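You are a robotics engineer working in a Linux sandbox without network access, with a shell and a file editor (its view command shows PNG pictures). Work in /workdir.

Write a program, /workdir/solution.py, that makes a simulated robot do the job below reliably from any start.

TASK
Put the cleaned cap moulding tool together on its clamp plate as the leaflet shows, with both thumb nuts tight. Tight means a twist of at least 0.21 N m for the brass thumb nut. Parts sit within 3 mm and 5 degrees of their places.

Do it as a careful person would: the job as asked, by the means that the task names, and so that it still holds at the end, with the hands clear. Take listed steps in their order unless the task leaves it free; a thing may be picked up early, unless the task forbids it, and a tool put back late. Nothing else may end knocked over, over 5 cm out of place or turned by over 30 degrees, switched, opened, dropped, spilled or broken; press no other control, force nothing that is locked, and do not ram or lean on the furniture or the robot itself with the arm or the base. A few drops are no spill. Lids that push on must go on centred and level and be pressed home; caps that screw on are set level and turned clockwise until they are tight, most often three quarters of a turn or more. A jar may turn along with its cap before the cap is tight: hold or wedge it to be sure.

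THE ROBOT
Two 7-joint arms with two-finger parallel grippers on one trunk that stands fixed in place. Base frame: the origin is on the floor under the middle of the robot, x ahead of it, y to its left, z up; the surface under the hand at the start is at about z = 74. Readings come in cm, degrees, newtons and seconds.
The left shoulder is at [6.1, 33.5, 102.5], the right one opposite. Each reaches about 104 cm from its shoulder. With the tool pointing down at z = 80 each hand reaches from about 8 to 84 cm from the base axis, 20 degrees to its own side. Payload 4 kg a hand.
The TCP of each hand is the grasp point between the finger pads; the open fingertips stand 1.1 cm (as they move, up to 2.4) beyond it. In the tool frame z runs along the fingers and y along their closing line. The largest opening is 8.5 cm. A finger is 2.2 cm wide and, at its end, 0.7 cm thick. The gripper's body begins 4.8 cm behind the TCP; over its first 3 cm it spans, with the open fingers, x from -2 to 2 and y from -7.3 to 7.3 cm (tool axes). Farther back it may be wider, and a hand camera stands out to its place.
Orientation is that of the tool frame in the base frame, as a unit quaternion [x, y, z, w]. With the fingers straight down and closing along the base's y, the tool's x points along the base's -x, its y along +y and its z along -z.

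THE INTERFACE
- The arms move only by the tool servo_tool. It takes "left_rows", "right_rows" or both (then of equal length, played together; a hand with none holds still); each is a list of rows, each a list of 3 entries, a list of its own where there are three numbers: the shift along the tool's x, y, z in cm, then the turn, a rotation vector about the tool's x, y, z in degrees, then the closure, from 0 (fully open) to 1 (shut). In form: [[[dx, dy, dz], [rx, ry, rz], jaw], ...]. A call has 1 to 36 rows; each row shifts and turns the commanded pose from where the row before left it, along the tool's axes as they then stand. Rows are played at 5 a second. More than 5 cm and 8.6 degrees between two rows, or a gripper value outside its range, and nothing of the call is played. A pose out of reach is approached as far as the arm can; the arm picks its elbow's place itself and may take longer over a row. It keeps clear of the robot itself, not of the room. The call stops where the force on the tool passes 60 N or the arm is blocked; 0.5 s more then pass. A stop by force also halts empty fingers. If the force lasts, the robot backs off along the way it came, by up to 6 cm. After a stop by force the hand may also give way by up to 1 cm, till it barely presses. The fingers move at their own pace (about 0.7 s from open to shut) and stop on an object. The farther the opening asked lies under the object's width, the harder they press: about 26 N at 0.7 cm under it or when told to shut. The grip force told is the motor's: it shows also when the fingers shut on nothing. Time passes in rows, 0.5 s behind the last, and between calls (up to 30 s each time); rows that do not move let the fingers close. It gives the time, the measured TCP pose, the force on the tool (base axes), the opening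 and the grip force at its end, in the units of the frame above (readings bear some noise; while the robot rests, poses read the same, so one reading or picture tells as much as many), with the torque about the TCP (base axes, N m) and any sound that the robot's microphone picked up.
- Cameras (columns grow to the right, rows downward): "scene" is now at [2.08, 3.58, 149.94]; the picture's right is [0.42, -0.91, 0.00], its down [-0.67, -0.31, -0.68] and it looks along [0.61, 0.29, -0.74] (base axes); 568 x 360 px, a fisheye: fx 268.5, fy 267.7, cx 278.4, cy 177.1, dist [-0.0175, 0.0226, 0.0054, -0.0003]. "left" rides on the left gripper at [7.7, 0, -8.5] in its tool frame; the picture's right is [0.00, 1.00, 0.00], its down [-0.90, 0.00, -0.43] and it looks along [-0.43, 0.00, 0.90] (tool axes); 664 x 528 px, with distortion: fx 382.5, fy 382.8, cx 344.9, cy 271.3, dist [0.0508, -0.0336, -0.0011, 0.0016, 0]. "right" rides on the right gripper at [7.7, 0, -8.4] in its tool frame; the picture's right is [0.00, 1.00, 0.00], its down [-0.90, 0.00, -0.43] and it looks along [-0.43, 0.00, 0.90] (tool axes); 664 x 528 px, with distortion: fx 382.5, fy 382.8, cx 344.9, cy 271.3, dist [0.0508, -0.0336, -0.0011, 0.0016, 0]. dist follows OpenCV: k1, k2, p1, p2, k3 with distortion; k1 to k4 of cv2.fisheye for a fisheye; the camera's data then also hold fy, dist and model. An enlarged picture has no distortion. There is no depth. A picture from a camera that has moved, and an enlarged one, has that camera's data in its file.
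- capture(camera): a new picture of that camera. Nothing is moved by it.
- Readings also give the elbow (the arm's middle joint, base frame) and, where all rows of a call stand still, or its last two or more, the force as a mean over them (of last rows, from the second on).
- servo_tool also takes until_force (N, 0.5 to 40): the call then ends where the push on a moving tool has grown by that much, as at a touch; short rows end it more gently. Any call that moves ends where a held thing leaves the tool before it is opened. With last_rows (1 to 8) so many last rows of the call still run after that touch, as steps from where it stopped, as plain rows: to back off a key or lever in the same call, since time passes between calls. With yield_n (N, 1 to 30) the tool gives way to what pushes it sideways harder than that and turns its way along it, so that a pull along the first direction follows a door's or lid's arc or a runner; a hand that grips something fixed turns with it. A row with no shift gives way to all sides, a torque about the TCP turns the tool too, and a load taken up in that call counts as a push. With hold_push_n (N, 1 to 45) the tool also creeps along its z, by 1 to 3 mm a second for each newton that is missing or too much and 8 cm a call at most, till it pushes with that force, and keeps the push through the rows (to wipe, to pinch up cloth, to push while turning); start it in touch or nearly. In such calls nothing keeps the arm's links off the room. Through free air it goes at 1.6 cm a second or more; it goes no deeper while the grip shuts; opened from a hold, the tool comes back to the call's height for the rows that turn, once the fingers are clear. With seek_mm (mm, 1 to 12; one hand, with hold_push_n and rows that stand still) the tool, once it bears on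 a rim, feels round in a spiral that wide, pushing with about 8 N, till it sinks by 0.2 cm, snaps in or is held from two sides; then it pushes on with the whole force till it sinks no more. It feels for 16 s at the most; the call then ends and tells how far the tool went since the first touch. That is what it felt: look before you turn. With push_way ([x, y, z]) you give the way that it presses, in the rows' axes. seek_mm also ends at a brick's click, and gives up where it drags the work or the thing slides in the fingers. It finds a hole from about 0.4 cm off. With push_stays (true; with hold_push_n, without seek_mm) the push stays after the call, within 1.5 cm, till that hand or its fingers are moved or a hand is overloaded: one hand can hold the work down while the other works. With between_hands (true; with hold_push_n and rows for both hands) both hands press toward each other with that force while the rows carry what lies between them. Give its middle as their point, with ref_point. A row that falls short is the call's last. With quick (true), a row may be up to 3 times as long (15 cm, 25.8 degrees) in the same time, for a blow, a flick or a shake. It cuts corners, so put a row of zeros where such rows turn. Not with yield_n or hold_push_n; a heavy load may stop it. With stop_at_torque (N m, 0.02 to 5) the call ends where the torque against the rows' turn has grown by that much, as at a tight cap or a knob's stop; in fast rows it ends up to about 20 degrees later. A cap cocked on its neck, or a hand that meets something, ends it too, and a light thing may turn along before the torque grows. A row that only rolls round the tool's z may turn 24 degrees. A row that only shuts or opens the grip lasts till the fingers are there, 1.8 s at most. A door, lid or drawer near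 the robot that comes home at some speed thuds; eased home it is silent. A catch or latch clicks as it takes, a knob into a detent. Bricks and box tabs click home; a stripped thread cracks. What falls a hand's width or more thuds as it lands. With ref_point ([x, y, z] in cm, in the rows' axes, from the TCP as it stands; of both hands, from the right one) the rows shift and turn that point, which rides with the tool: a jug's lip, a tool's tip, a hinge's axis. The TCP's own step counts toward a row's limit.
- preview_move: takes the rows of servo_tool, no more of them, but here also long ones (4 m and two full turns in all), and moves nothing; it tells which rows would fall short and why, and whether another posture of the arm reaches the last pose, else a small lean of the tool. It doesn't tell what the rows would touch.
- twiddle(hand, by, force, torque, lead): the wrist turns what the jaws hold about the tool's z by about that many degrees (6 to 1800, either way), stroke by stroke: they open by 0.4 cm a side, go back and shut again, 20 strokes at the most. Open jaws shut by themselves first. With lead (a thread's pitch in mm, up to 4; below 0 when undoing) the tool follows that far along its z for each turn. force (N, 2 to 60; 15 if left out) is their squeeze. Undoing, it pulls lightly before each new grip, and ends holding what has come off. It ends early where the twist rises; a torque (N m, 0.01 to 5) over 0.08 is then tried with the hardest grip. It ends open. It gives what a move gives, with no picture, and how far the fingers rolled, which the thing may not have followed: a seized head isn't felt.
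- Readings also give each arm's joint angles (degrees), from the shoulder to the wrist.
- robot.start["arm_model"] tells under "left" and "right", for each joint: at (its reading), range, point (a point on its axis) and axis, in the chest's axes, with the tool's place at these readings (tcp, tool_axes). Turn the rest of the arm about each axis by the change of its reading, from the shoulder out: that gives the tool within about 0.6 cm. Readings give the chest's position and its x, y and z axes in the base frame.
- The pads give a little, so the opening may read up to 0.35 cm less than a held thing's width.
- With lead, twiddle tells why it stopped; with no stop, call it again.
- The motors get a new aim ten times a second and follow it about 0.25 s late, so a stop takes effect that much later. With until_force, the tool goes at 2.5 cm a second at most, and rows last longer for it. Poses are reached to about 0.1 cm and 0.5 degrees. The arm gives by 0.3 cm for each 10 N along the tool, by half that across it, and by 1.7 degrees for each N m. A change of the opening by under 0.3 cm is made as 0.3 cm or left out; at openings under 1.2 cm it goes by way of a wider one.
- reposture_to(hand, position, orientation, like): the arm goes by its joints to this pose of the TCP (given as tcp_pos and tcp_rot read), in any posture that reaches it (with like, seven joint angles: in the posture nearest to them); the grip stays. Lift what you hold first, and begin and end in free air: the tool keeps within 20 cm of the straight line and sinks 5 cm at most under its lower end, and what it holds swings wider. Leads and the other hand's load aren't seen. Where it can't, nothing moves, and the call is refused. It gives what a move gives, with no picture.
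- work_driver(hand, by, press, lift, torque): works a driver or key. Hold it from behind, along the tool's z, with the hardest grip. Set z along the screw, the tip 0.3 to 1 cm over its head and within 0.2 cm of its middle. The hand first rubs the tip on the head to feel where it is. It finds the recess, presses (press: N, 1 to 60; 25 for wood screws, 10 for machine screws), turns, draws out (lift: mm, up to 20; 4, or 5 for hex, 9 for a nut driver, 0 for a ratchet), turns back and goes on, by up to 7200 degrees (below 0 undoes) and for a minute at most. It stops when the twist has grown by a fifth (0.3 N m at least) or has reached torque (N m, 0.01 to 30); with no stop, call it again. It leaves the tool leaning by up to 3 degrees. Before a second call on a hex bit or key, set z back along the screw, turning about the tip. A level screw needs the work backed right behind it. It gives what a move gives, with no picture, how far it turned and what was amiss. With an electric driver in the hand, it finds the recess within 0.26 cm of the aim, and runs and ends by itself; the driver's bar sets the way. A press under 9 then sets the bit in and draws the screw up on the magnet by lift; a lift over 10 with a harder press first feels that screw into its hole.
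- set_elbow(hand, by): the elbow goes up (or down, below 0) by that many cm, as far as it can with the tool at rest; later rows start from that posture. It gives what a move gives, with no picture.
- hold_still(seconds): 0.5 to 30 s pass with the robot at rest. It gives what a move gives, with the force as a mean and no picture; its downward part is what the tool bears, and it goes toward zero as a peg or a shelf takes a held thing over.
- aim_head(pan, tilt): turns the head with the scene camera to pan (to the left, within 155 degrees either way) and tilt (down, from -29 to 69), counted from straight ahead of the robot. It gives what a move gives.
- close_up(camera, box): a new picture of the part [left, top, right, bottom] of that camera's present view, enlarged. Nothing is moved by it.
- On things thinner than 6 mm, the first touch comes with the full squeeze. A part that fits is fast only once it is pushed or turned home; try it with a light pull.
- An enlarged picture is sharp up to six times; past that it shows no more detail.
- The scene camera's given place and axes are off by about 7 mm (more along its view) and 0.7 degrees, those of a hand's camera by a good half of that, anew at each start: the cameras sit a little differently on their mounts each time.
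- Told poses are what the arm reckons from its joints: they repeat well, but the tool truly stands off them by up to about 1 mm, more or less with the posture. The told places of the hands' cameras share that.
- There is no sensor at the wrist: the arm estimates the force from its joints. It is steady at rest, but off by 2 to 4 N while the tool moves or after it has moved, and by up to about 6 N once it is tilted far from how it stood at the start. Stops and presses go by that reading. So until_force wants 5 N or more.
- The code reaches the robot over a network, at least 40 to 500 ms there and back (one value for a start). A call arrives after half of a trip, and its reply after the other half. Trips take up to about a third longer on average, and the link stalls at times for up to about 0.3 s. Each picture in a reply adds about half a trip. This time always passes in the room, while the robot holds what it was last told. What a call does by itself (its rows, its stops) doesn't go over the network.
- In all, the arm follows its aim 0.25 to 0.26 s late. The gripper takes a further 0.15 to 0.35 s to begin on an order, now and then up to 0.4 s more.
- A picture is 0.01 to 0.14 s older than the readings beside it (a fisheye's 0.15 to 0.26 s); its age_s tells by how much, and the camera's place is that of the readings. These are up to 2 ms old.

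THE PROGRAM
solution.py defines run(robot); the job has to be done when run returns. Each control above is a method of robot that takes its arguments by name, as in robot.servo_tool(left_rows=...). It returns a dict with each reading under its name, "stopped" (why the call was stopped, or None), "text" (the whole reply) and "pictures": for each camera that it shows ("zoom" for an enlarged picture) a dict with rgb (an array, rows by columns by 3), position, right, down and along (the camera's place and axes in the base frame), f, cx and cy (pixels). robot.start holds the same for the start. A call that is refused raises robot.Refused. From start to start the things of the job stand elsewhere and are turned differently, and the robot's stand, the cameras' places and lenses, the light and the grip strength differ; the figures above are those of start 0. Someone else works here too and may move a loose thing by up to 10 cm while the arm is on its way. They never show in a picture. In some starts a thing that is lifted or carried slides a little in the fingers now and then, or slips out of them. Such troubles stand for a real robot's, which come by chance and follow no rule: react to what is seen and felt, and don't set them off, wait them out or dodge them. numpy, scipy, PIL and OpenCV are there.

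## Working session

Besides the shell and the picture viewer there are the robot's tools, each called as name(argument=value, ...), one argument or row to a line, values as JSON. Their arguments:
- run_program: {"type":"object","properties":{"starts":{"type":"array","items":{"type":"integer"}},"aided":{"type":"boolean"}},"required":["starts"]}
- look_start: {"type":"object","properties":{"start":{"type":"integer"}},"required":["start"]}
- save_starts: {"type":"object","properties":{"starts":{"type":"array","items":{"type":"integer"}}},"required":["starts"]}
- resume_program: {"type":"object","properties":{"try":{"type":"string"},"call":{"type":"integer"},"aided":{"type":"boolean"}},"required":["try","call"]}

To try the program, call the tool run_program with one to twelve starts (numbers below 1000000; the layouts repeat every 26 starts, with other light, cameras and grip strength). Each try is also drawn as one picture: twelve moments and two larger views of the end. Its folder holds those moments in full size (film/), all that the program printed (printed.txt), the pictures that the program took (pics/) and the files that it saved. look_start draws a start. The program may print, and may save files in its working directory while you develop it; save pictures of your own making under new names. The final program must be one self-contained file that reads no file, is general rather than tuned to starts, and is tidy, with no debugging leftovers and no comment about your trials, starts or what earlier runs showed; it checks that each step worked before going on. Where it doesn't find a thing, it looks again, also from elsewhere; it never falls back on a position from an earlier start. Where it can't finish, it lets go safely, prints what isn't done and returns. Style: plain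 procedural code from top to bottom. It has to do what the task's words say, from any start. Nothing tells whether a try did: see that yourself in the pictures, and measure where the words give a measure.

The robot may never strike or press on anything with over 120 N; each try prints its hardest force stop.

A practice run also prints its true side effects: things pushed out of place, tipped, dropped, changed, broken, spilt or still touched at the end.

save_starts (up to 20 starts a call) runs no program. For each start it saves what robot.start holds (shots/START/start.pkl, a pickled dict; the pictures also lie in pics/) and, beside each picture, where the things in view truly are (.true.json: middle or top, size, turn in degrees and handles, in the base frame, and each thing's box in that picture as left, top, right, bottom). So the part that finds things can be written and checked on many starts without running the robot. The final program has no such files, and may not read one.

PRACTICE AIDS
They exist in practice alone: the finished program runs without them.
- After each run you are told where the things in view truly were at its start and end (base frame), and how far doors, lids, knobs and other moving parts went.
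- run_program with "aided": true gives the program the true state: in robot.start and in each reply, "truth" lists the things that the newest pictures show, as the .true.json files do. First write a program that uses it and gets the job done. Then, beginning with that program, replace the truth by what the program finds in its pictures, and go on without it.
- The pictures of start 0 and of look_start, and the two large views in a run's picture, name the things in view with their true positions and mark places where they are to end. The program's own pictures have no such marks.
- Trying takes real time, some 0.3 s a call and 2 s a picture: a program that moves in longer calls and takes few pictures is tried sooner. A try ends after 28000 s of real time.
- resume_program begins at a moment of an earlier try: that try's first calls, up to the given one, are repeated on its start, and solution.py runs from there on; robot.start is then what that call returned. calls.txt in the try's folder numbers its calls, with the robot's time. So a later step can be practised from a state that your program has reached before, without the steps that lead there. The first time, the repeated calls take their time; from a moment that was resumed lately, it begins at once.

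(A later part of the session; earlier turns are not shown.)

```bash
cd /workdir; cat src/f_job.py; cat dev/build.py dev/tail.py dev/ed.py dev/lg.sh
```

```text
# --------------------------------------------------------- looking for parts

PLATES = ("retainer plate", "cavity plate", "ejector plate", "core plate", "clamp plate")
SMALL = ("riser block", "locating ring", "cavity insert", "thumb nut", "stripper ring",
         "return spring", "core insert", "sprue bush", "pin holder", "bush holder", "ejector pin")
COUNTS = {name: len(seats) for name, seats, _, _ in STEPS} | {"pin holder": 2, "bush holder": 1}


def sweep(job, hand, places, height):
    """Views from above these places, with the camera looking almost straight down."""
    take_turn(job, hand)
    set_gap(job, hand, FULL_GAP)
    views = []
    for x, y in places:
        camera = hand_pose((x, y, job.table + height), (90 * hand.side, 15, 0))
        hover(job, hand, camera @ pose(-CAMERA))
        views.append(look(job, hand))
    return views


def sweep_bench(job, near=54, far=70, offset=0):
    """Views of the whole bench, each hand taking its own half."""
    views = []
    for hand in job.hands:
        across = [hand.side * (y + offset) for y in (44, 29, 14, -1)]
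        places = [(near, y) for y in across] + [(far, y) for y in across[::-1]]
        views += sweep(job, hand, places, 31)
    return views


def survey(job):
    """Calibrate the hand cameras and find the clamp plate, the parts and what stands around."""
    views = sweep_bench(job)
    for hand in job.hands:
        own = [view for view in views if view.hand is hand]
        hand.white = mat_tint(own)
        align_on_fingers(hand, own)
    job.mat, job.bench = find_mat(views, job.table), find_bench(views, job.table)
    plates = []
    for name in PLATES:
        plates += find(job, views, name, 1, plates)
    if not plates or plates[-1].name != "clamp plate":
        views += sweep_bench(job, 47, 63, 7)
        plates += find(job, views, "clamp plate", 1, plates)
    if not plates or plates[-1].name != "clamp plate":
        raise Trouble("the clamp plate was not found")
    calibrate(job.hands, views, plates)
    clamp = plates.pop()
    job.table = job.mat.at[2, 3] = clamp.at[2, 3] - job.mat.shape.height
    job.assembly = [clamp] + [thing(name, clamp.at @ pose(place)) for name, place in POSTS]
    job.loose, job.around = plates, find_leaflet(job, views) + find_cloth(job, views)
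    for name in SMALL:
        found = find(job, views, name, COUNTS[name], job.assembly + job.loose + job.around)
        (job.loose if SHAPES[name].grip else job.around).extend(found)


def search(job, name):
    """Look again for a part: around where it was last seen, then over the whole bench."""
    sweeps = [lambda: sweep_bench(job, 47, 63, 7), lambda: sweep_bench(job, 40, 68, -6)]
    if job.last_seen is not None:
        x, y = min(job.last_seen[0], 68), job.last_seen[1]
        hand = max(job.hands, key=lambda hand: hand.side * (y - 4 * hand.parked * hand.side))
        places = [(x + dx, y + dy * hand.side) for dx, dy in ((-7, 9), (3, 9), (3, -3), (-7, -3))]
        sweeps.insert(0, lambda: sweep(job, hand, places, 27))
    for views in sweeps:
        found = find(job, views(), name, 1, job.assembly + job.loose + job.around)
        if found:
            job.loose += found
            return
    raise Trouble(f"no {name} was found")


# ---------------------------------------------------- measuring from close by


def locate(job, hand, item):
    """Measure where a loose part lies; tells whether it is still there."""
    group = [item] + holders_of(job, item)
    others = [other for other in job.assembly + job.loose if other is not item]
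    view = look(job, hand, np.vstack([hull(item) + (0.6, 0.6, 0), hull(item) - (0.6, 0.6, 0)]))
    rough = shrunk(view, middle(item))
    shift, _ = best_shift([rough], group, grid((0.6, 0.6, 0), 0.06), blockers_in(view, others))
    lean = 0.1 if lean_of(item.at) < 3 or lean_of(item.at) > 177 else 3
    slack = (0.2, 0.2, 0.02 + lean / 50, lean, lean, 2 if item.shape.size else 0.01)
    change, score = refine([view], moved(group, pose(shift)), slack, others)
    item.at = change @ shifted(item.at, shift)
    return score * min(1, 0.3 + 1.4 * tint_share([rough], item)) > LIKELY


def measure_held(job, hand, view):
    """Measure how the part sits in the fingers, which leave it free only in their own plane."""
    item = hand.held
    change, score = refine([view], [item], (0.1, 0.04, 0.03, 0.15, 0.5, 0.2), job.assembly,
                           reach=0.15, frame=hand.tool)
    item.at = change @ item.at
    hand.hold = inverse(hand.tool) @ item.at
    return score


def measure_assembly(job, view, others):
    """Measure where the assembly stands, as this hand sees it from here."""
    change, score = refine([view], job.assembly, (0.15, 0.15, 0.03, 0.005, 0.005, 0.3), others,
                           reach=0.15)
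    for item in job.assembly:
        item.at = change @ item.at
    return score


# ------------------------------------------------------------ moving the parts


def pick(job, item, move):
    """Take a part up. Its place is measured again from just above it."""
    hand, grip = move.hand, move.grip
    take_turn(job, hand)
    set_gap(job, hand, grip.width + SPARE)
    job.last_seen = middle(item)
    hover(job, hand, item.at @ move.source @ grip.at @ pose(-5 * UP))
    if not locate(job, hand, item):
        job.loose = [other for other in job.loose if other is not item]
        raise Trouble(f"the {item.name} is no longer where it was")
    goal = item.at @ move.source @ grip.at
    hover(job, hand, goal)
    glide(job, hand, shifted(goal, UP * (hand.tool[2, 3] - goal[2, 3])), 1)
    if glide(job, hand, goal, 0.4, until_force=8):
        raise Trouble(f"the fingers met something beside the {item.name}")
    glide(job, hand, goal, 0.4)
    set_gap(job, hand, 0)
    if abs(hand.gap - grip.width + 0.15) > 0.35:
        set_gap(job, hand, grip.width + SPARE)
        raise Trouble(f"the fingers missed the {item.name}")
    job.loose = [other for other in job.loose if other is not item]
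    if item.shape.half[0] > 5 and item.at[2, 3] > job.table + 1.6:
        job.around.append(thing("spacers", item.at @ pose(-UP * SPACER),
                                solid("black", (*2 * item.shape.half, SPACER))))
    hand.held, hand.hold, hand.width = item, inverse(hand.tool) @ item.at @ move.source, grip.width
    # The pads have turned the part square to themselves and drawn it to the middle.
    hand.hold[:3, :3], hand.hold[1, 3] = grip.at[:3, :3].T, 0
    item.at = hand.tool @ hand.hold


def release(job, hand):
    """Open the fingers a little, and rise to where the camera sees the part."""
    hand.held = None
    set_gap(job, hand, hand.width + SPARE)
    hover(job, hand, hand.tool @ pose(-5 * UP))


def set_down(job, hand, goal):
    """Put the held part on the bench."""
    item = hand.held
    hover(job, hand, goal @ inverse(hand.hold))
    glide(job, hand, shifted(goal @ inverse(hand.hold), -0.1 * UP), 0.15, until_force=5)
    release(job, hand)
    if lean_of(goal) < 45:
        item.at = resting(thing(item.name, pose(middle(item)) @ spin(coordinates(hand, goal @ DOWN)[3])),
                          hull(thing(item.name, goal))[:, 2].min())
    job.loose.append(item)


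def insert(job, hand, seat, entry):
    """Line the held part up with its seat (a pose on the clamp plate) and lower it home."""
    item = hand.held

    def goal(lift=0.0):
        return shifted(job.assembly[0].at @ seat @ inverse(hand.hold), UP * lift)

    over = entry - seat[2, 3]
    aside = job.assembly[0].at[:3, 1] * (9 if item.shape.half[0] > 5 else 0)
    hover(job, hand, shifted(goal(over + 1.5), -aside * np.sign(aside[0])))
    around = carry(job.assembly[0].at @ seat, grid((2.6, 2.6, 0), 2.5))
    view = look(job, hand, np.vstack([hull(item), around]))
    measure_held(job, hand, view)
    measure_assembly(job, view, [item])
    hover(job, hand, goal(over + 1.5))
    glide(job, hand, goal(over + 0.4), 0.8)
    glide(job, hand, goal(over + 0.4), 0.8)
    glide(job, hand, goal(-0.2), 0.2, until_force=8)
    if item.name == "thumb nut":
        hand.held = None
        for _ in range(8):
            if read(job, job.robot.twiddle(hand=hand.name, by=1800, force=20, torque=0.3, lead=1.25)):
                break
        hand.held = item
    elif hand.tool[2, 3] - goal()[2, 3] > 0.25:
        play(job, hand, [hand.tool] * 3, hold_push_n=10, seek_mm=3, push_way=(-hand.tool[2, :3]).tolist())
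        glide(job, hand, shifted(hand.tool, UP * (goal(-0.2)[2, 3] - hand.tool[2, 3])), 0.2, until_force=8)
    if hand.tool[2, 3] - goal()[2, 3] > 0.25:
        raise Trouble(f"the {item.name} did not go home")
    release(job, hand)
    item.at = job.assembly[0].at @ seat
    job.assembly.append(item)
    view = look(job, hand, np.vstack([hull(item), around]))
    refine([view], [item], (0.05, 0.05, 0.3, 3, 3, 0.3), job.assembly[:-1])


def advance(job, name, seat, entry):
    """Take a part of that name to its seat, or else to a handier place; tells if it is home."""
    if not any(item.name == name for item in job.loose):
        search(job, name)
    item = choose(job, name, seat)
    goals = [(job.assembly[0].at @ seat @ turn, 0) for turn in spins(item)]
    move = plan(job, item, goals, entry - seat[2, 3] + 2, 9, name == "thumb nut")
    if move:
        pick(job, item, move)
        insert(job, move.hand, inverse(move.frame) @ move.goal, entry)
        return True
    move = plan_relay(job, item)
    if not move:
        raise Trouble(f"no grip was found for the {name}")
    pick(job, item, move)
    set_down(job, move.hand, move.goal)
    return False


def fit_part(job, name, seat, entry):
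    """Bring one part of that name to its seat, in spite of mishaps; tells if that worked."""
    for _ in range(6):
        try:
            if advance(job, name, seat, entry):
                return True
        except Trouble as trouble:
            print(f"Trouble: {trouble}.")
            if any(hand.held for hand in job.hands):
                raise
    return False


def choose(job, name, seat):
    """The loose part of that name that lies most to the seat's side."""
    parts = [item for item in job.loose if item.name == name]
    return max(parts, key=lambda item: seat[0, 3] * carry(inverse(job.assembly[0].at), middle(item))[0])


def begin(robot):
    """The record of the job: the two hands and what is known of the bench."""
    job = Record(robot=robot, hands=[], table=74.0, mat=None, bench=None, assembly=[], loose=[],
                 around=[], last_seen=None)
    for name, side in (("right", -1), ("left", 1)):
        job.hands.append(Record(
            name=name, side=side, shoulder=robot.start["chest position"] + SHOULDER * (1, side, 1),
            lens=robot.start["pictures"][name], mount=np.eye(4), white=None, jaw=0.0, held=None,
            parked=False))
    read(job, robot.start)
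    for hand in job.hands:
        hand.eye = inverse(hand.tool) @ told_pose(hand.lens)
    return job


def run(robot):
    job = begin(robot)
    survey(job)
    for name, seats, level, entry in STEPS:
        for x in seats:
            fit_part(job, name, pose((x, 0, level)), entry)
"""build.py [final] [resume=RUN:PART] [last=N] [nodraw] [extra=file]"""
import sys,glob,pickle
s=''.join(open(f).read() for f in sorted(glob.glob('/workdir/src/[a-z]_*.py')))
o=dict((a.split('=')+[True])[:2] for a in sys.argv[1:])
if 'final' not in o:
    R=None
    if 'resume' in o:
        r,k=o['resume'].split(':');R=(r+'*',int(k));f=glob.glob('/workdir/runs/%s/job_%02d.pkl'%R)[0]
        print('resume try',f.split('/')[3],'call',pickle.load(open(f,'rb'))[1])
    s+='\nRESUME=%r;LAST=%s;DRAW=%s;RES=%s\n'%(R,o.get('last',99),'nodraw' not in o,'res' in o)
    if 'extra' in o: s+=open(o['extra']).read()
    s+=open('/workdir/dev/tail.py').read()
compile(s,'s','exec');open('/workdir/solution.py','w').write(s)


# ================= dev tail (never in the final file) =================
import pickle as _pk, time as _tm, traceback as _tb
_D = Record(n=0, log=open("log.txt", "w", buffering=1), k=0, t=0, views=[], job=None, tag='')
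np.set_printoptions(suppress=True, precision=2, linewidth=170)
import builtins
def _log(*a): builtins.print('%4d %6.1f' % (_D.n, _D.t), *a, file=_D.log)
class _Proxy:
    def __init__(s, r): s.r = r; s.start = r.start
    def __getattr__(s, name):
        def f(**k):
            _D.n += 1
            r = getattr(s.r, name)(**k); _D.t = r.get('time', _D.t); _D.reply = r
            if r['stopped'] or name in ('twiddle',) or 'seek_mm' in k or 'hold_push_n' in k:
                h = 'left' if 'left_rows' in k or k.get('hand') == 'left' else 'right'
                _log('   ', name, {a: b for a, b in k.items() if 'rows' not in a and a != 'push_way'}, 'STOP', (r['stopped'] or '')[:90].replace('the force on the tool changed by as much as was asked; the comm','touch'), '| F', r[h + '_ft_force'], 'M', r[h + '_moment'], 'z', r[h + '_tcp_pos'], 'gap', r[h + '_finger_gap'],
                     '|', ' / '.join(l for l in r['text'].split('\n') if not l.startswith(('left_', 'right_', 'chest', 'head', 'time', 'left joints', 'right joints', 'stopped in')))[:300])
            return r
        return f
def _draw(v, items, blockers, tag):
    im = np.ascontiguousarray(v.rgb.copy())
    for it in items:
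        P, _ = seen_edges(v, [it], [b for b in list(items) + list(blockers) if b is not it] + finger_things(v.tool, v.gap))
        for u in project(v, P) if len(P) else []: cv2.circle(im, tuple(np.round(u * 16).astype(int).tolist()), 12, (255, 0, 255), -1, cv2.LINE_AA, 4)
    cv2.putText(im, tag, (4, 16), 0, .55, (255, 0, 0), 2)
    cv2.imwrite('fit_%03d_%s.jpg' % (_D.n, tag.split()[0]), im[..., ::-1], [1, 88])
def _slim(v): return dict(hand=v.hand.name, mount=v.hand.mount, white=v.hand.white, tool=v.tool, gap=v.gap, told=v.told, f=v.f, centre=v.centre, png=cv2.imencode('.webp', v.rgb, [cv2.IMWRITE_WEBP_QUALITY, 95])[1])
_refine = refine
def refine(views, items, slack, blockers=(), reach=0.1, frame=None):
    import sys
    who = sys._getframe(1).f_code.co_name
    change, score = _refine(views, items, slack, blockers, reach, frame)
    if who != 'match':
        c = middle(items[0]); d = carry(change, c) - c; r = turn_of(change); F = views[0].tool[:3, :3]
        _log('  fit %-16s %-14s q%.2f d(tool)' % (who, items[0].name, score), d @ F, 'r', r @ F, 'px/cm %d' % scale_at(views[0], c))
        _pk.dump(dict(view=_slim(views[0]), items=[(i.name, i.at) for i in items], blockers=[(i.name, i.at) for i in blockers if i.name in SHAPES], slack=slack, change=change, who=who, frame=frame), open('fit_%03d_%s.pkl' % (_D.n, who), 'wb'))
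        if DRAW: _draw(views[0], moved(items, change), blockers, '%s %s %.2f' % (who, items[0].name, score))
    return change, score
def _wrap(name, before=None, after=None):
    g = globals()[name]
    def f(*a, **k):
        if before: before(*a, **k)
        r = g(*a, **k)
        if after: after(r, *a, **k)
        return r
    globals()[name] = f
def _co(hand, T): return np.round(coordinates(hand, T), 1)
_wrap('pick', lambda job, item, m: _log('PICK', item.name, middle(item), 'lean %.0f' % lean_of(item.at), m.hand.name, 'cost %.1f' % m.cost, _co(m.hand, item.at @ m.source @ m.grip.at)[3:5], '->', _co(m.hand, m.goal @ m.grip.at)),
      lambda r, job, item, m: _log('  gap', m.hand.gap, 'w', m.grip.width, 'hold err', (m.hand.hold @ m.grip.at)[:3, 3], 'elbow', m.hand.elbow, 'J', _D.reply.get(m.hand.name + '_joint angles')))
_wrap('release', lambda job, hand: _log('  release', hand.held.name, 'in frame', carry(inverse(job.assembly[0].at), hand.held.at[:3, 3]), 'F', hand.force, 'gap', hand.gap))
_wrap('survey', None, lambda r, job: _log('survey', ' '.join('%s(%.0f,%.0f%s)%.2f' % (''.join(w[:2] for w in i.name.split()), *middle(i)[:2], ' L%d' % lean_of(i.at) if lean_of(i.at) > 3 else '', i.merit) for i in job.loose), 'clamp', job.assembly[0].at[:3, 3], turn_of(job.assembly[0].at)))
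def _res(r, job, hand, goal, step, **k):
    if RES and not r and step < 1: _log('   res', (hand.tool[:3, 3] - goal[:3, 3]), turn_of(hand.tool @ inverse(goal)), 'F', hand.force)
_wrap('glide', None, _res)
_print = builtins.print
def print(*a, **k):
    if 'file' not in k: _log('PRINT', *a)
    _print(*a, **k)
_wrap('search', lambda job, name: _log('SEARCH', name, job.last_seen))
def _save(job, name, seat, *a):
    _D.k += 1; _log('== part', _D.k, name, seat[0, 3], 'cpu %.0f' % _tm.process_time())
    robot, job.robot = job.robot, None
    _pk.dump((job, _D.n), open('job_%02d.pkl' % _D.k, 'wb')); job.robot = robot
_wrap('fit_part', _save)
_run, _begin, _survey, _fit = run, begin, survey, fit_part
def begin(robot):
    if not RESUME: return _begin(robot)
    import glob
    job, _D.n = _pk.load(open(glob.glob('/workdir/runs/%s/job_%02d.pkl' % RESUME)[0], 'rb')); job.robot = robot
    if 'left_tcp_pos' in robot.start: read(job, robot.start)
    return job
def survey(job):
    if not RESUME: _survey(job)
def fit_part(job, name, seat, *a):
    if (RESUME and _D.k + 1 < RESUME[1]) or _D.k >= LAST: _D.k += 1; return True
    return _fit(job, name, seat, *a)
def run(robot):
    try: _run(_Proxy(robot))
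    except BaseException as e:
        _log(_tb.format_exc()); print('ERR', repr(e))
    _log('end cpu %.0f' % _tm.process_time())
"""tiny edit helper: from ed import *; edit('src/x.py'); rep(a,b); between(a,b,new); done()"""
class F: path=None; s=''
def edit(p):
    if F.path: open(F.path,'w').write(F.s)
    F.path=p and '/workdir/'+p
    if p: F.s=open(F.path).read()
def rep(a,b):
    assert a in F.s,a
    F.s=F.s.replace(a,b)
def span(a,b,new):
    i=F.s.index(a);j=F.s.index(b,i+1) if b else len(F.s);F.s=F.s[:i]+new+F.s[j:]
def done(): edit(None)
#!/bin/bash
# lg.sh RUN [grep pattern]
cat /workdir/runs/$1*/log.txt | grep -v "^  File\|^    [a-z~^]" | sed 's/  */ /g; s/the force on the tool changed by as much as was asked; the[ a-z]*/TOUCH/; s/stopped in //; s/measure_//; s/d(tool) //' | grep -E "${2:-.}" | cut -c1-${3:-260}
```

```bash
cd /workdir; ls runs; dev/lg.sh 011 . 230 | head -90
```

```text
002_start1
003_start0
004_start0
005_start0
006_start0
006_start1
006_start12
006_start4
006_start5
006_start6
007_start0
008_start1
008_start12
008_start15
008_start2
008_start3
008_start4
008_start5
008_start6
009_start0
010_start0
011_start0
012_start0
013_start2
013_start4
 303 0.0 == part 16 cavity insert -3.6 cpu 1
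 303 0.0 PICK cavity insert [ 82.45 -33.62 75.03] lean 0 right cost 1.1 [-165. 20.] -> [ 64.2 -0.9 87. -90. 20. -0. ]
 307 608.7 fit locate cavity insert q0.87 [0.01 0.04 0.03] r [-0.01 -0. -0. ] px/cm 75
 310 614.5 res [ 0.06 0. -0.07] [ 0.14 -0.09 0.18] F [0.4 1.4 0. ]
 311 615.6 res [-0.05 -0.03 0.15] [-0.25 -0.14 -0.24] F [-1. 0.9 -2.8]
 312 617.6 gap 3.4 w 3.4 hold err [0.05 0. 0.06] elbow [ 43.71 -35.59 121.11] J [-3.2, 63.8, -0.4, 52.9, -7.9, 44.4, 22.6]
 313 620.3 servo_tool {} STOP row 9 (right hand): the held thing left the tool; the commanded pose is now the | F [-0.8, -0.9, -0.9] M [0.13, -0.08, 0.0] z [74.99, -20.75, 83.41] gap 0.0 | 
 313 620.3 PRINT Trouble: the cavity insert slipped out of the fingers.
 313 620.3 PICK cavity insert [ 55.72 -18.14 76.28] lean 0 right cost 0.2 [-75. 10.] -> [ 64.2 -0.7 86.9 -90. 10. -0. ]
 316 625.6 fit locate cavity insert q0.86 [-0.02 -0.01 0.04] r [-0. 0.02 -0. ] px/cm 83
 319 631.2 res [-0.1 -0.07 -0.03] [-0.36 -0.06 0.14] F [0.5 0.7 0.1]
 320 632.3 res [0.09 0.03 0.09] [0.19 0.09 0.14] F [-0.2 0.7 -0.6]
 321 634.0 gap 3.36 w 3.4 hold err [-0.02 0. 0.06] elbow [ 37.3 -36.2 130.39] J [-4.8, 48.9, -25.7, 89.2, 12.4, 46.0, 83.6]
 323 637.7 fit held cavity insert q0.72 [0.02 0. 0.11] r [0.01 0.28 0. ] px/cm 79
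 323 637.7 fit assembly clamp plate q0.64 [-0.06 -0.04 -0. ] r [ 0.07 -0. -0.42] px/cm 46
 325 642.8 res [-0.01 -0.05 0.05] [-0.15 -0.19 -0.05] F [ 1.3 0.9 -2.1]
 326 643.9 res [-0. -0.05 0.09] [-0.23 -0.15 0.45] F [ 1.3 0.3 -2.7]
 327 646.8 servo_tool {'until_force': 8} STOP row 9 (right hand): TOUCH| F [-1.0, 0.7, 0.5] M [-0.12, -0.07, 0.03] z [64.23, -0.76, 87.28] gap 3.32 | 
 327 646.8 release cavity insert in frame [-3.59 -0.01 8.1 ] F [-1. 0.7 0.5] gap 3.32
 330 651.4 fit insert cavity insert q0.83 [ 0. 0.03 -0.01] r [-0.15 0.02 -0.03] px/cm 80
 330 651.4 == part 17 cavity insert 3.6 cpu 3
 330 651.4 SEARCH cavity insert [ 55.72 -18.14 76.28]
 374 725.6 PICK cavity insert [ 82.3 -25.1 74.58] lean 0 right cost 1.1 [-150. 20.] -> [ 64.2 6.3 87. -89.6 20. -0. ]
 378 738.2 fit locate cavity insert q0.53 [ 0.01 0.02 -0. ] r [-0. 0.01 -0. ] px/cm 74
 381 744.5 res [-0.02 -0.02 0.04] [0.2 0.15 0.07] F [ 1.2 -0.6 -0.8]
 382 745.6 res [-0.03 -0.01 0.03] [0.2 0.15 0.07] F [ 1.2 -0.7 -0.8]
 384 749.1 PRINT Trouble: the fingers missed the cavity insert.
 384 749.1 PICK cavity insert [ 82.44 -25.05 74.58] lean 0 right cost 0.9 [-150. 20.] -> [ 64.2 6.3 87. -89.6 20. -0. ]
 387 752.6 fit locate cavity insert q0.53 [ 0.01 0.01 -0.01] r [ 0. -0. 0.] px/cm 73
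 390 758.2 res [0.04 0.01 0.02] [0.11 0.49 0.06] F [ 0.3 0.3 -1.5]
 391 760.1 res [-0.06 0.17 -0.07] [-0.07 -0.16 0. ] F [-0.1 0.3 -2. ]
 393 763.7 PRINT Trouble: the fingers missed the cavity insert.
 393 763.7 PICK cavity insert [ 82.56 -24.93 74.59] lean 0 right cost 0.9 [-150. 20.] -> [ 64.2 6.3 87. -89.6 20. -0. ]
 396 767.3 fit locate cavity insert q0.50 [ 0.01 0.02 -0.01] r [0. 0.01 0. ] px/cm 73
 399 772.9 res [-0.06 0.01 -0.06] [-0.05 0.08 0.14] F [-0.4 1.1 -0.3]
 400 774.0 res [-0.05 0.03 0.02] [-0.05 -0.01 -0.35] F [-1.1 2.3 -1.5]
 402 777.8 PRINT Trouble: the fingers missed the cavity insert.
 402 777.8 PICK cavity insert [ 82.58 -24.71 74.6 ] lean 0 right cost 0.9 [-150. 20.] -> [ 64.2 6.3 87. -89.6 20. -0. ]
 405 781.4 fit locate cavity insert q0.50 [ 0.01 -0. 0.01] r [0. 0.01 0. ] px/cm 73
 408 787.2 res [0. 0.02 0.05] [ 0.03 0.02 -0.22] F [ 0.2 -1.3 -0.7]
 409 788.4 res [ 0.01 -0.01 -0.07] [-0.07 0.09 0.25] F [ 0.6 -0.6 -2.2]
 410 790.0 gap 3.0 w 3.4 hold err [-0.05 0. 0.11] elbow [ 44.7 -34.49 118.99] J [-1.4, 67.1, -11.0, 47.1, 0.6, 48.6, 28.5]
 412 795.0 fit held cavity insert q0.40 [ 0.01 -0.04 0.02] r [-0.01 0.04 -0.01] px/cm 84
 412 795.0 fit assembly clamp plate q0.55 [ 0. -0.01 -0. ] r [-0.27 0. 0.76] px/cm 46
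 414 799.1 res [-0.01 -0.07 -0.04] [ 0.23 0.27 -0.31] F [ 0. 0.4 -2.5]
 415 800.1 res [-0.03 0.04 0.01] [-0.09 -0.48 0.21] F [ 0.3 1.2 -3.1]
 416 802.7 servo_tool {'until_force': 8} STOP row 8 (right hand): TOUCH| F [-0.1, 1.4, 0.5] M [-0.14, 0.11, -0.01] z [64.32, 6.29, 87.77] gap 3.0 | 
 417 820.2 servo_tool {'hold_push_n': 10, 'seek_mm': 3} STOP | F [1.3, -1.4, 5.2] M [0.02, 0.34, 0.13] z [64.08, 6.63, 87.8] gap 2.76 | the right tool went since the first touch: [-0.23, 0.34, 0.02]
 417 820.2 PRINT Trouble: the cavity insert slipped out of the fingers.
 417 820.2 SEARCH cavity insert [64.05 6.97 84.81]
 463 921.3 PRINT Trouble: no grip was found for the cavity insert.
 463 921.3 PRINT Trouble: no grip was found for the cavity insert.
 463 921.3 == part 18 locating ring 0.0 cpu 48
 463 921.3 PICK locating ring [ 60.42 -25.23 75.78] lean 0 right cost 0.4 [-89.9 10. ] -> [ 64.1 2.9 86.9 -105.4 10. -0. ]
 467 935.9 fit locate locating ring q0.84 [-0.02 0.01 0.01] r [-0. -0.02 -0. ] px/cm 83
 470 941.7 res [ 0.02 0.03 -0.09] [ 0.24 0.17 -0.14] F [ 2.1 1.8 -0.1]
 471 942.7 res [0.01 0.01 0.11] [ 0. -0.39 -0.19] F [ 0.8 -0.7 0.4]
 472 944.3 gap 3.2 w 3.2 hold err [-0.01 0. 0.1 ] elbow [ 38.1 -40.01 128.77] J [-11.3, 51.6, -24.0, 84.3, 12.0, 46.3, 77.7]
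 474 948.4 fit held locating ring q0.71 [-0.03 -0.02 0.04] r [ 0.08 -0.17 0.03] px/cm 84
 474 948.4 fit assembly clamp plate q0.55 [-0.01 0.05 0. ] r [ 0.04 0. -0.2 ] px/cm 45
 476 952.8 res [-0.08 -0. -0.04] [ 0.13 0.39 -0.4 ] F [ 1.5 1.1 -0.4]
 477 954.0 res [0.03 0.05 0.11] [ 0.02 -0.31 0.2 ] F [ 1.2 -0.5 -0.9]
 478 957.3 res [ 0.06 -0.08 0.22] [-0.09 0.04 0.14] F [-0.1 2.1 2.7]
 478 957.3 release locating ring in frame [-0.09 -0.06 9.02] F [-0.1 2.1 2.7] gap 3.2
 481 960.9 fit insert locating ring q0.71 [ 0.01 0.06 -0.08] r [-3.72 -1.96 -0.67] px/cm 80
 481 960.9 == part 19 thumb nut -9.0 cpu 50
 481 960.9 PICK thumb nut [ 44.59 -31.24 74.68] lean 0 right cost 1.3 [-180. 0.] -> [ 64.2 -6. 87.3 -90.2 0. -0. ]
 484 967.0 fit locate thumb nut q0.56 [-0. 0.02 -0.02] r [ 0.02 -0. 0. ] px/cm 86
 487 972.9 res [-0.05 -0.02 -0.07] [ 0.1 -0.12 0.01] F [2. 0.9 0.3]
 488 974.0 res [0.1 0.02 0.07] [-0.13 0.34 0.01] F [ 1. 0.8 -0.2]
 489 975.6 gap 2.92 w 2.96 hold err [-0.06 0. 0.06] elbow [ 31. -31.69 136.3 ] J [4.2, 36.5, 2.2, 117.4, -2.8, 26.5, 0.1]
 491 980.1 fit held thumb nut q0.71 [-0.05 -0.01 -0.06] r [-0.03 0.14 0. ] px/cm 78
 491 980.1 fit assembly clamp plate q0.63 [-0.04 0.01 -0.03] r [-0. 0. -0.14] px/cm 44
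 493 984.0 res [0.02 0.01 0.08] [ 0.22 0.37 -0.13] F [1.2 0.3 0.3]
 494 985.2 res [-0.04 0.11 -0.07] [-0.02 -0.36 0.36] F [ 0.2 2. -0.1]
 495 988.4 servo_tool {'until_force': 8} STOP row 12 (right hand): TOUCH| F [0.6, 0.2, 1.2] M [0.04, 0.12, 0.1] z [64.2, -5.92, 88.06] gap 2.92 | 
 496 1054.0 twiddle {'hand': 'right', 'by': 1800, 'force': 20, 'torque': 0.3, 'lead': 1.25} STOP | F [1.1, 1.2, 0.0] M [-0.2, 0.21, 0.04] z [64.2, -6.01, 87.89] gap 4.4 | fingers rolled: 960.0 / strokes: 6
 497 1113.8 twiddle {'hand': 'right', 'by': 1800, 'force': 20, 'torque': 0.3, 'lead': 1.25} STOP | F [1.2, 1.3, 0.0] M [-0.21, 0.26, 0.06] z [64.23, -6.01, 87.72] gap 4.44 | fingers rolled: 720.0 / strokes: 5
 498 1168.0 twiddle {'hand': 'right', 'by': 1800, 'force': 20, 'torque': 0.3, 'lead': 1.25} STOP the twist at the wrist rose to the torque asked for | F [0.2, -0.2, 0.1] M [-0.01, 0.11, 0.21] z [64.26, -5.92, 87.65] gap 4.44 | fin
 498 1168.0 PRINT Trouble: the thumb nut did not go home.
 498 1168.0 Traceback (most recent call last):
 ~~~~^^^^^^^^^^^^^^^
 ~~~~~~~^^^^^^^^^^^^^^^^^^^^^^^^
<run_path>.Trouble: the thumb nut did not go home
 498 1168.0 PRINT ERR Trouble('the thumb nut did not go home')
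 498 1168.0 end cpu 51
```

```bash
cd /workdir; dev/lg.sh 010 . 200 | head -150 | cut -c1-190 | sed -n 1,75p
```

```text
 36 58.5 survey repl(52,3)0.80 capl(73,29)0.86 ejpl(54,29)0.84 copl(63,29)0.84 ribl(52,-10)0.98 ribl(52,16)0.95 lori(60,-25)0.95 cain(82,-34)0.91 cain(56,-18)0.88 thnu(50,-17)0.94 thnu(45,-3
 36 58.5 == part 1 riser block -9.0 cpu 12
 36 58.5 PICK riser block [52.21 -9.77 77.11] lean 0 left cost 0.8 [90. 20.] -> [64.2 -5.7 80.9 90. 20. 0. ]
 39 74.6 fit locate riser block q0.86 [-0. 0. 0.03] r [-0.02 0.04 0.07] px/cm 68
 44 83.9 gap 5.6 w 5.6 hold err [-0.03 0.01 0.01] elbow [ 34.69 17.4 129.01] J [29.6, 51.1, -8.9, 80.3, -15.4, 38.4, 67.0]
 46 87.2 fit held riser block q0.84 [-0.03 0. 0. ] r [ 0.05 0.18 -0. ] px/cm 74
 46 87.2 fit assembly clamp plate q0.46 [-0.04 -0. 0. ] r [ 0.01 -0. -0.03] px/cm 35
 51 104.2 release riser block in frame [-9.04 -0.03 1.41] F [-0.6 3.9 4.7] gap 5.6
 54 108.6 fit insert riser block q0.90 [ 0.03 -0.02 0.02] r [-0.07 0.35 -0. ] px/cm 79
 54 108.6 == part 2 riser block 9.0 cpu 13
 54 108.6 PICK riser block [52.22 15.84 77.14] lean 0 left cost 0.6 [90.1 -0. ] -> [64.2 12.1 81.1 90. -0. 0. ]
 57 113.2 fit locate riser block q0.93 [-0.02 -0.02 0.03] r [-0.01 0.01 0.03] px/cm 67
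 62 122.0 gap 5.6 w 5.6 hold err [ 0.03 -0.05 0.02] elbow [ 32.3 23.4 133.9] J [21.3, 41.7, 1.7, 95.8, -1.6, 42.7, 70.9]
 64 125.3 fit held riser block q0.90 [-0.06 0.11 -0. ] r [ 0.04 -0.15 -0. ] px/cm 56
 64 125.3 fit assembly clamp plate q0.69 [0. 0.05 0.01] r [ 0. -0. 0.05] px/cm 31
 69 141.8 release riser block in frame [9.01 0.03 1.46] F [-2.5 1.6 6.2] gap 5.6
 72 146.0 fit insert riser block q0.90 [ 0.02 -0.02 -0. ] r [-0.03 0.08 -0.21] px/cm 71
 72 146.0 == part 3 ejector plate 0.0 cpu 13
 72 146.0 PICK ejector plate [53.71 28.53 76.46] lean 0 left cost 0.1 [90. 0.] -> [64.2 3.1 78.8 89.9 -0. 0. ]
 75 150.8 fit locate ejector plate q0.92 [ 0.02 0.02 -0.02] r [-0. -0.04 -0.01] px/cm 31
 80 159.7 gap 5.0 w 5.0 hold err [-0.03 0.03 0.04] elbow [ 33.98 30.72 133.8 ] J [5.9, 41.9, 0.8, 99.1, -0.4, 38.9, 85.2]
 82 163.2 fit held ejector plate q0.85 [-0. -0.04 0.01] r [-0. -0.16 -0.02] px/cm 28
 82 163.2 fit assembly clamp plate q0.69 [ 0.05 -0.11 -0. ] r [-0. -0. -0.23] px/cm 18
 86 174.8 release ejector plate in frame [ 0.01 -0. 1.52] F [-1.4 0.3 1.7] gap 5.0
 89 179.4 fit insert ejector plate q0.87 [-0.03 0.02 -0.14] r [-0.02 -0.19 0.1 ] px/cm 34
 89 179.4 == part 4 ejector pin -3.6 cpu 14
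 89 179.4 PICK ejector pin [ 74.02 -30.63 78.44] lean 0 right cost 0.5 [-120. 10.] -> [ 64.3 -0.7 83.9 -89.8 10. -0. ]
 93 190.6 fit locate ejector pin q0.72 [ 0.02 -0.02 -0. ] r [-0.04 0.04 -0.01] px/cm 83
 98 199.4 gap 0.8 w 0.8 hold err [-0.04 -0.06 0.03] elbow [ 42.01 -39.91 123.08] J [-10.0, 61.0, -20.7, 51.3, 10.1, 64.8, 56.6]
 100 204.0 fit held ejector pin q0.60 [-0.06 0.04 0. ] r [-0.51 -0.46 -0.09] px/cm 73
 100 204.0 fit assembly clamp plate q0.75 [-0.01 -0.06 -0.09] r [-0.04 0. 0.24] px/cm 48
 104 211.4 release ejector pin in frame [-3.56 0.05 1.89] F [ 1. -1. 3.4] gap 0.8
 107 215.1 fit insert ejector pin q0.74 [ 0.02 -0.07 -0.01] r [-0.13 -0.05 -0.02] px/cm 85
 107 215.1 == part 5 ejector pin 3.6 cpu 15
 107 215.1 PICK ejector pin [ 74.01 -19.85 78.41] lean 0 right cost 0.3 [-120. 10.] -> [ 64.1 6.5 84. -120.1 10. -0. ]
 110 219.8 fit locate ejector pin q0.65 [ 0.01 0.01 -0.01] r [-0.09 0.11 -0.02] px/cm 84
 115 228.7 gap 0.8 w 0.8 hold err [-0.06 -0.04 0.03] elbow [ 42.9 -33.31 122.59] J [0.3, 61.7, -19.6, 49.5, 10.5, 64.4, 46.8]
 117 232.7 fit held ejector pin q0.70 [-0.09 0.02 0.01] r [-0.21 -0.05 -0.04] px/cm 72
 117 232.7 fit assembly clamp plate q0.77 [ 0. -0. -0.02] r [ 0.04 -0. -0.21] px/cm 44
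 121 240.0 release ejector pin in frame [ 3.54 -0.02 1.88] F [-2.1 -1.5 2.8] gap 0.8
 124 243.6 fit insert ejector pin q0.80 [0.01 0.01 0.01] r [-0.05 -0.11 -0.01] px/cm 84
 124 243.6 == part 6 retainer plate 0.0 cpu 16
 124 243.6 PICK retainer plate [52.21 3.04 76.35] lean 0 left cost 0.2 [90. -0.] -> [64.2 3. 79.9 90.1 -0. 0. ]
 128 253.8 fit locate retainer plate q0.92 [-0.01 0.02 -0.03] r [-0. -0.02 -0. ] px/cm 31
 133 262.3 gap 5.0 w 5.0 hold err [0.04 0.02 0.05] elbow [ 33. 16.4 130.11] J [32.6, 48.9, -0.2, 82.7, 0.0, 48.8, 57.3]
 135 265.0 fit held retainer plate q0.88 [-0.05 -0.03 -0.03] r [ 0.01 -0.04 -0.01] px/cm 28
 135 265.0 fit assembly clamp plate q0.66 [-0.04 -0.03 0.01] r [-0. -0. 0.] px/cm 16
 139 278.2 release retainer plate in frame [0.03 0.02 2.46] F [-0.3 0.7 5. ] gap 5.0
 142 282.5 fit insert retainer plate q0.89 [-0. 0.05 -0.03] r [ 0.22 -0.27 -0.04] px/cm 34
 142 282.5 == part 7 return spring -6.0 cpu 17
 142 282.5 PICK return spring [ 71.22 -25.74 76.22] lean 0 right cost 1.0 [-90. 0.] -> [ 64.3 -2.9 81.6 -89.9 0. -0. ]
 146 293.0 fit locate return spring q0.54 [0.01 0.02 0.01] r [-0.01 0. -0. ] px/cm 100
 151 301.6 gap 1.48 w 1.54 hold err [-0.05 -0.03 0. ] elbow [ 43.4 -34.41 121.6 ] J [-1.2, 63.2, -19.8, 52.8, 19.1, 66.4, 74.3]
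 153 305.9 fit held return spring q0.39 [-0.02 -0.02 0.01] r [ 0.12 -1.64 0. ] px/cm 74
 153 305.9 fit assembly clamp plate q0.64 [-0.07 -0.06 -0.04] r [-0. -0. 0.04] px/cm 47
 157 313.8 servo_tool {'until_force': 8} STOP row 7 (right hand): TOUCH| F [-0.4, 1.6, 1.6] M [-0.38, 0.14, 0.09] z [64.29, -3.02, 83.47] gap 1.48 | 
 158 317.6 servo_tool {'hold_push_n': 10, 'seek_mm': 3} STOP row 3 (right hand): it sank and bears again, or is held from two sides; the com | F [1.0, -0.2, 0.8] M [0.16, 0.05, 0.11] z [64.2
 159 318.7 release return spring in frame [-5.99 -0. 3.13] F [ 0.5 -0.5 2.9] gap 1.48
 162 322.5 fit insert return spring q0.63 [-0.05 0.04 0.16] r [-0.59 -0.19 -0.02] px/cm 84
 162 322.5 == part 8 return spring 6.0 cpu 18
 162 322.5 PICK return spring [73.51 -5.95 76.2 ] lean 0 left cost 2.0 [150. 20.] -> [64.2 9.4 81.9 90.1 20. 0. ]
 166 334.9 fit locate return spring q0.72 [0.01 0.01 0.02] r [ 0. -0. 0.] px/cm 102
 171 345.0 gap 1.48 w 1.54 hold err [-0.08 0.05 -0.02] elbow [ 37.91 11.69 119.81] J [34.6, 65.4, 13.4, 47.9, -15.6, 48.2, 7.5]
 173 348.9 fit held return spring q0.42 [-0. -0.02 -0.01] r [ 0.04 -0.9 0.02] px/cm 94
 173 348.9 fit assembly clamp plate q0.60 [-0.05 -0. -0.01] r [-0.05 0. 0.13] px/cm 56
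 177 356.6 servo_tool {'until_force': 8} STOP row 7 (left hand): TOUCH| F [-1.6, -0.5, 1.1] M [0.4, -0.03, 0.09] z [64.24, 9.46, 83.72] gap 1.48 | 
 178 360.4 servo_tool {'hold_push_n': 10, 'seek_mm': 3} STOP row 3 (left hand): it sank and bears again, or is held from two sides; the comm | F [-1.0, 0.6, 2.0] M [0.08, -0.05, 0.18] z [64.
 179 361.4 release return spring in frame [6.09 0.06 3.14] F [-1.8 0.4 4.4] gap 1.48
 182 366.3 fit insert return spring q0.88 [-0.15 -0.01 0.44] r [-0.01 -0.06 -0. ] px/cm 75
 182 366.3 == part 9 core plate 0.0 cpu 20
 182 366.3 PICK core plate [63.21 28.53 76.75] lean 0 left cost 0.1 [90. 0.] -> [64.2 3. 82.8 90. -0. 0. ]
 185 371.1 fit locate core plate q0.87 [-0.01 0.03 -0.02] r [-0. 0.01 -0.01] px/cm 22
 190 380.2 gap 5.6 w 5.6 hold err [ 0.05 -0.05 0.04] elbow [ 38.8 31.9 128.82] J [2.9, 51.3, -2.7, 77.5, 2.9, 51.3, 83.6]
 192 384.4 fit held core plate q0.77 [-0.03 0.03 -0.01] r [0.01 0.12 0.05] px/cm 29
 192 384.4 fit assembly clamp plate q0.64 [-0. -0.03 0.02] r [-0. 0. -0.04] px/cm 14
```

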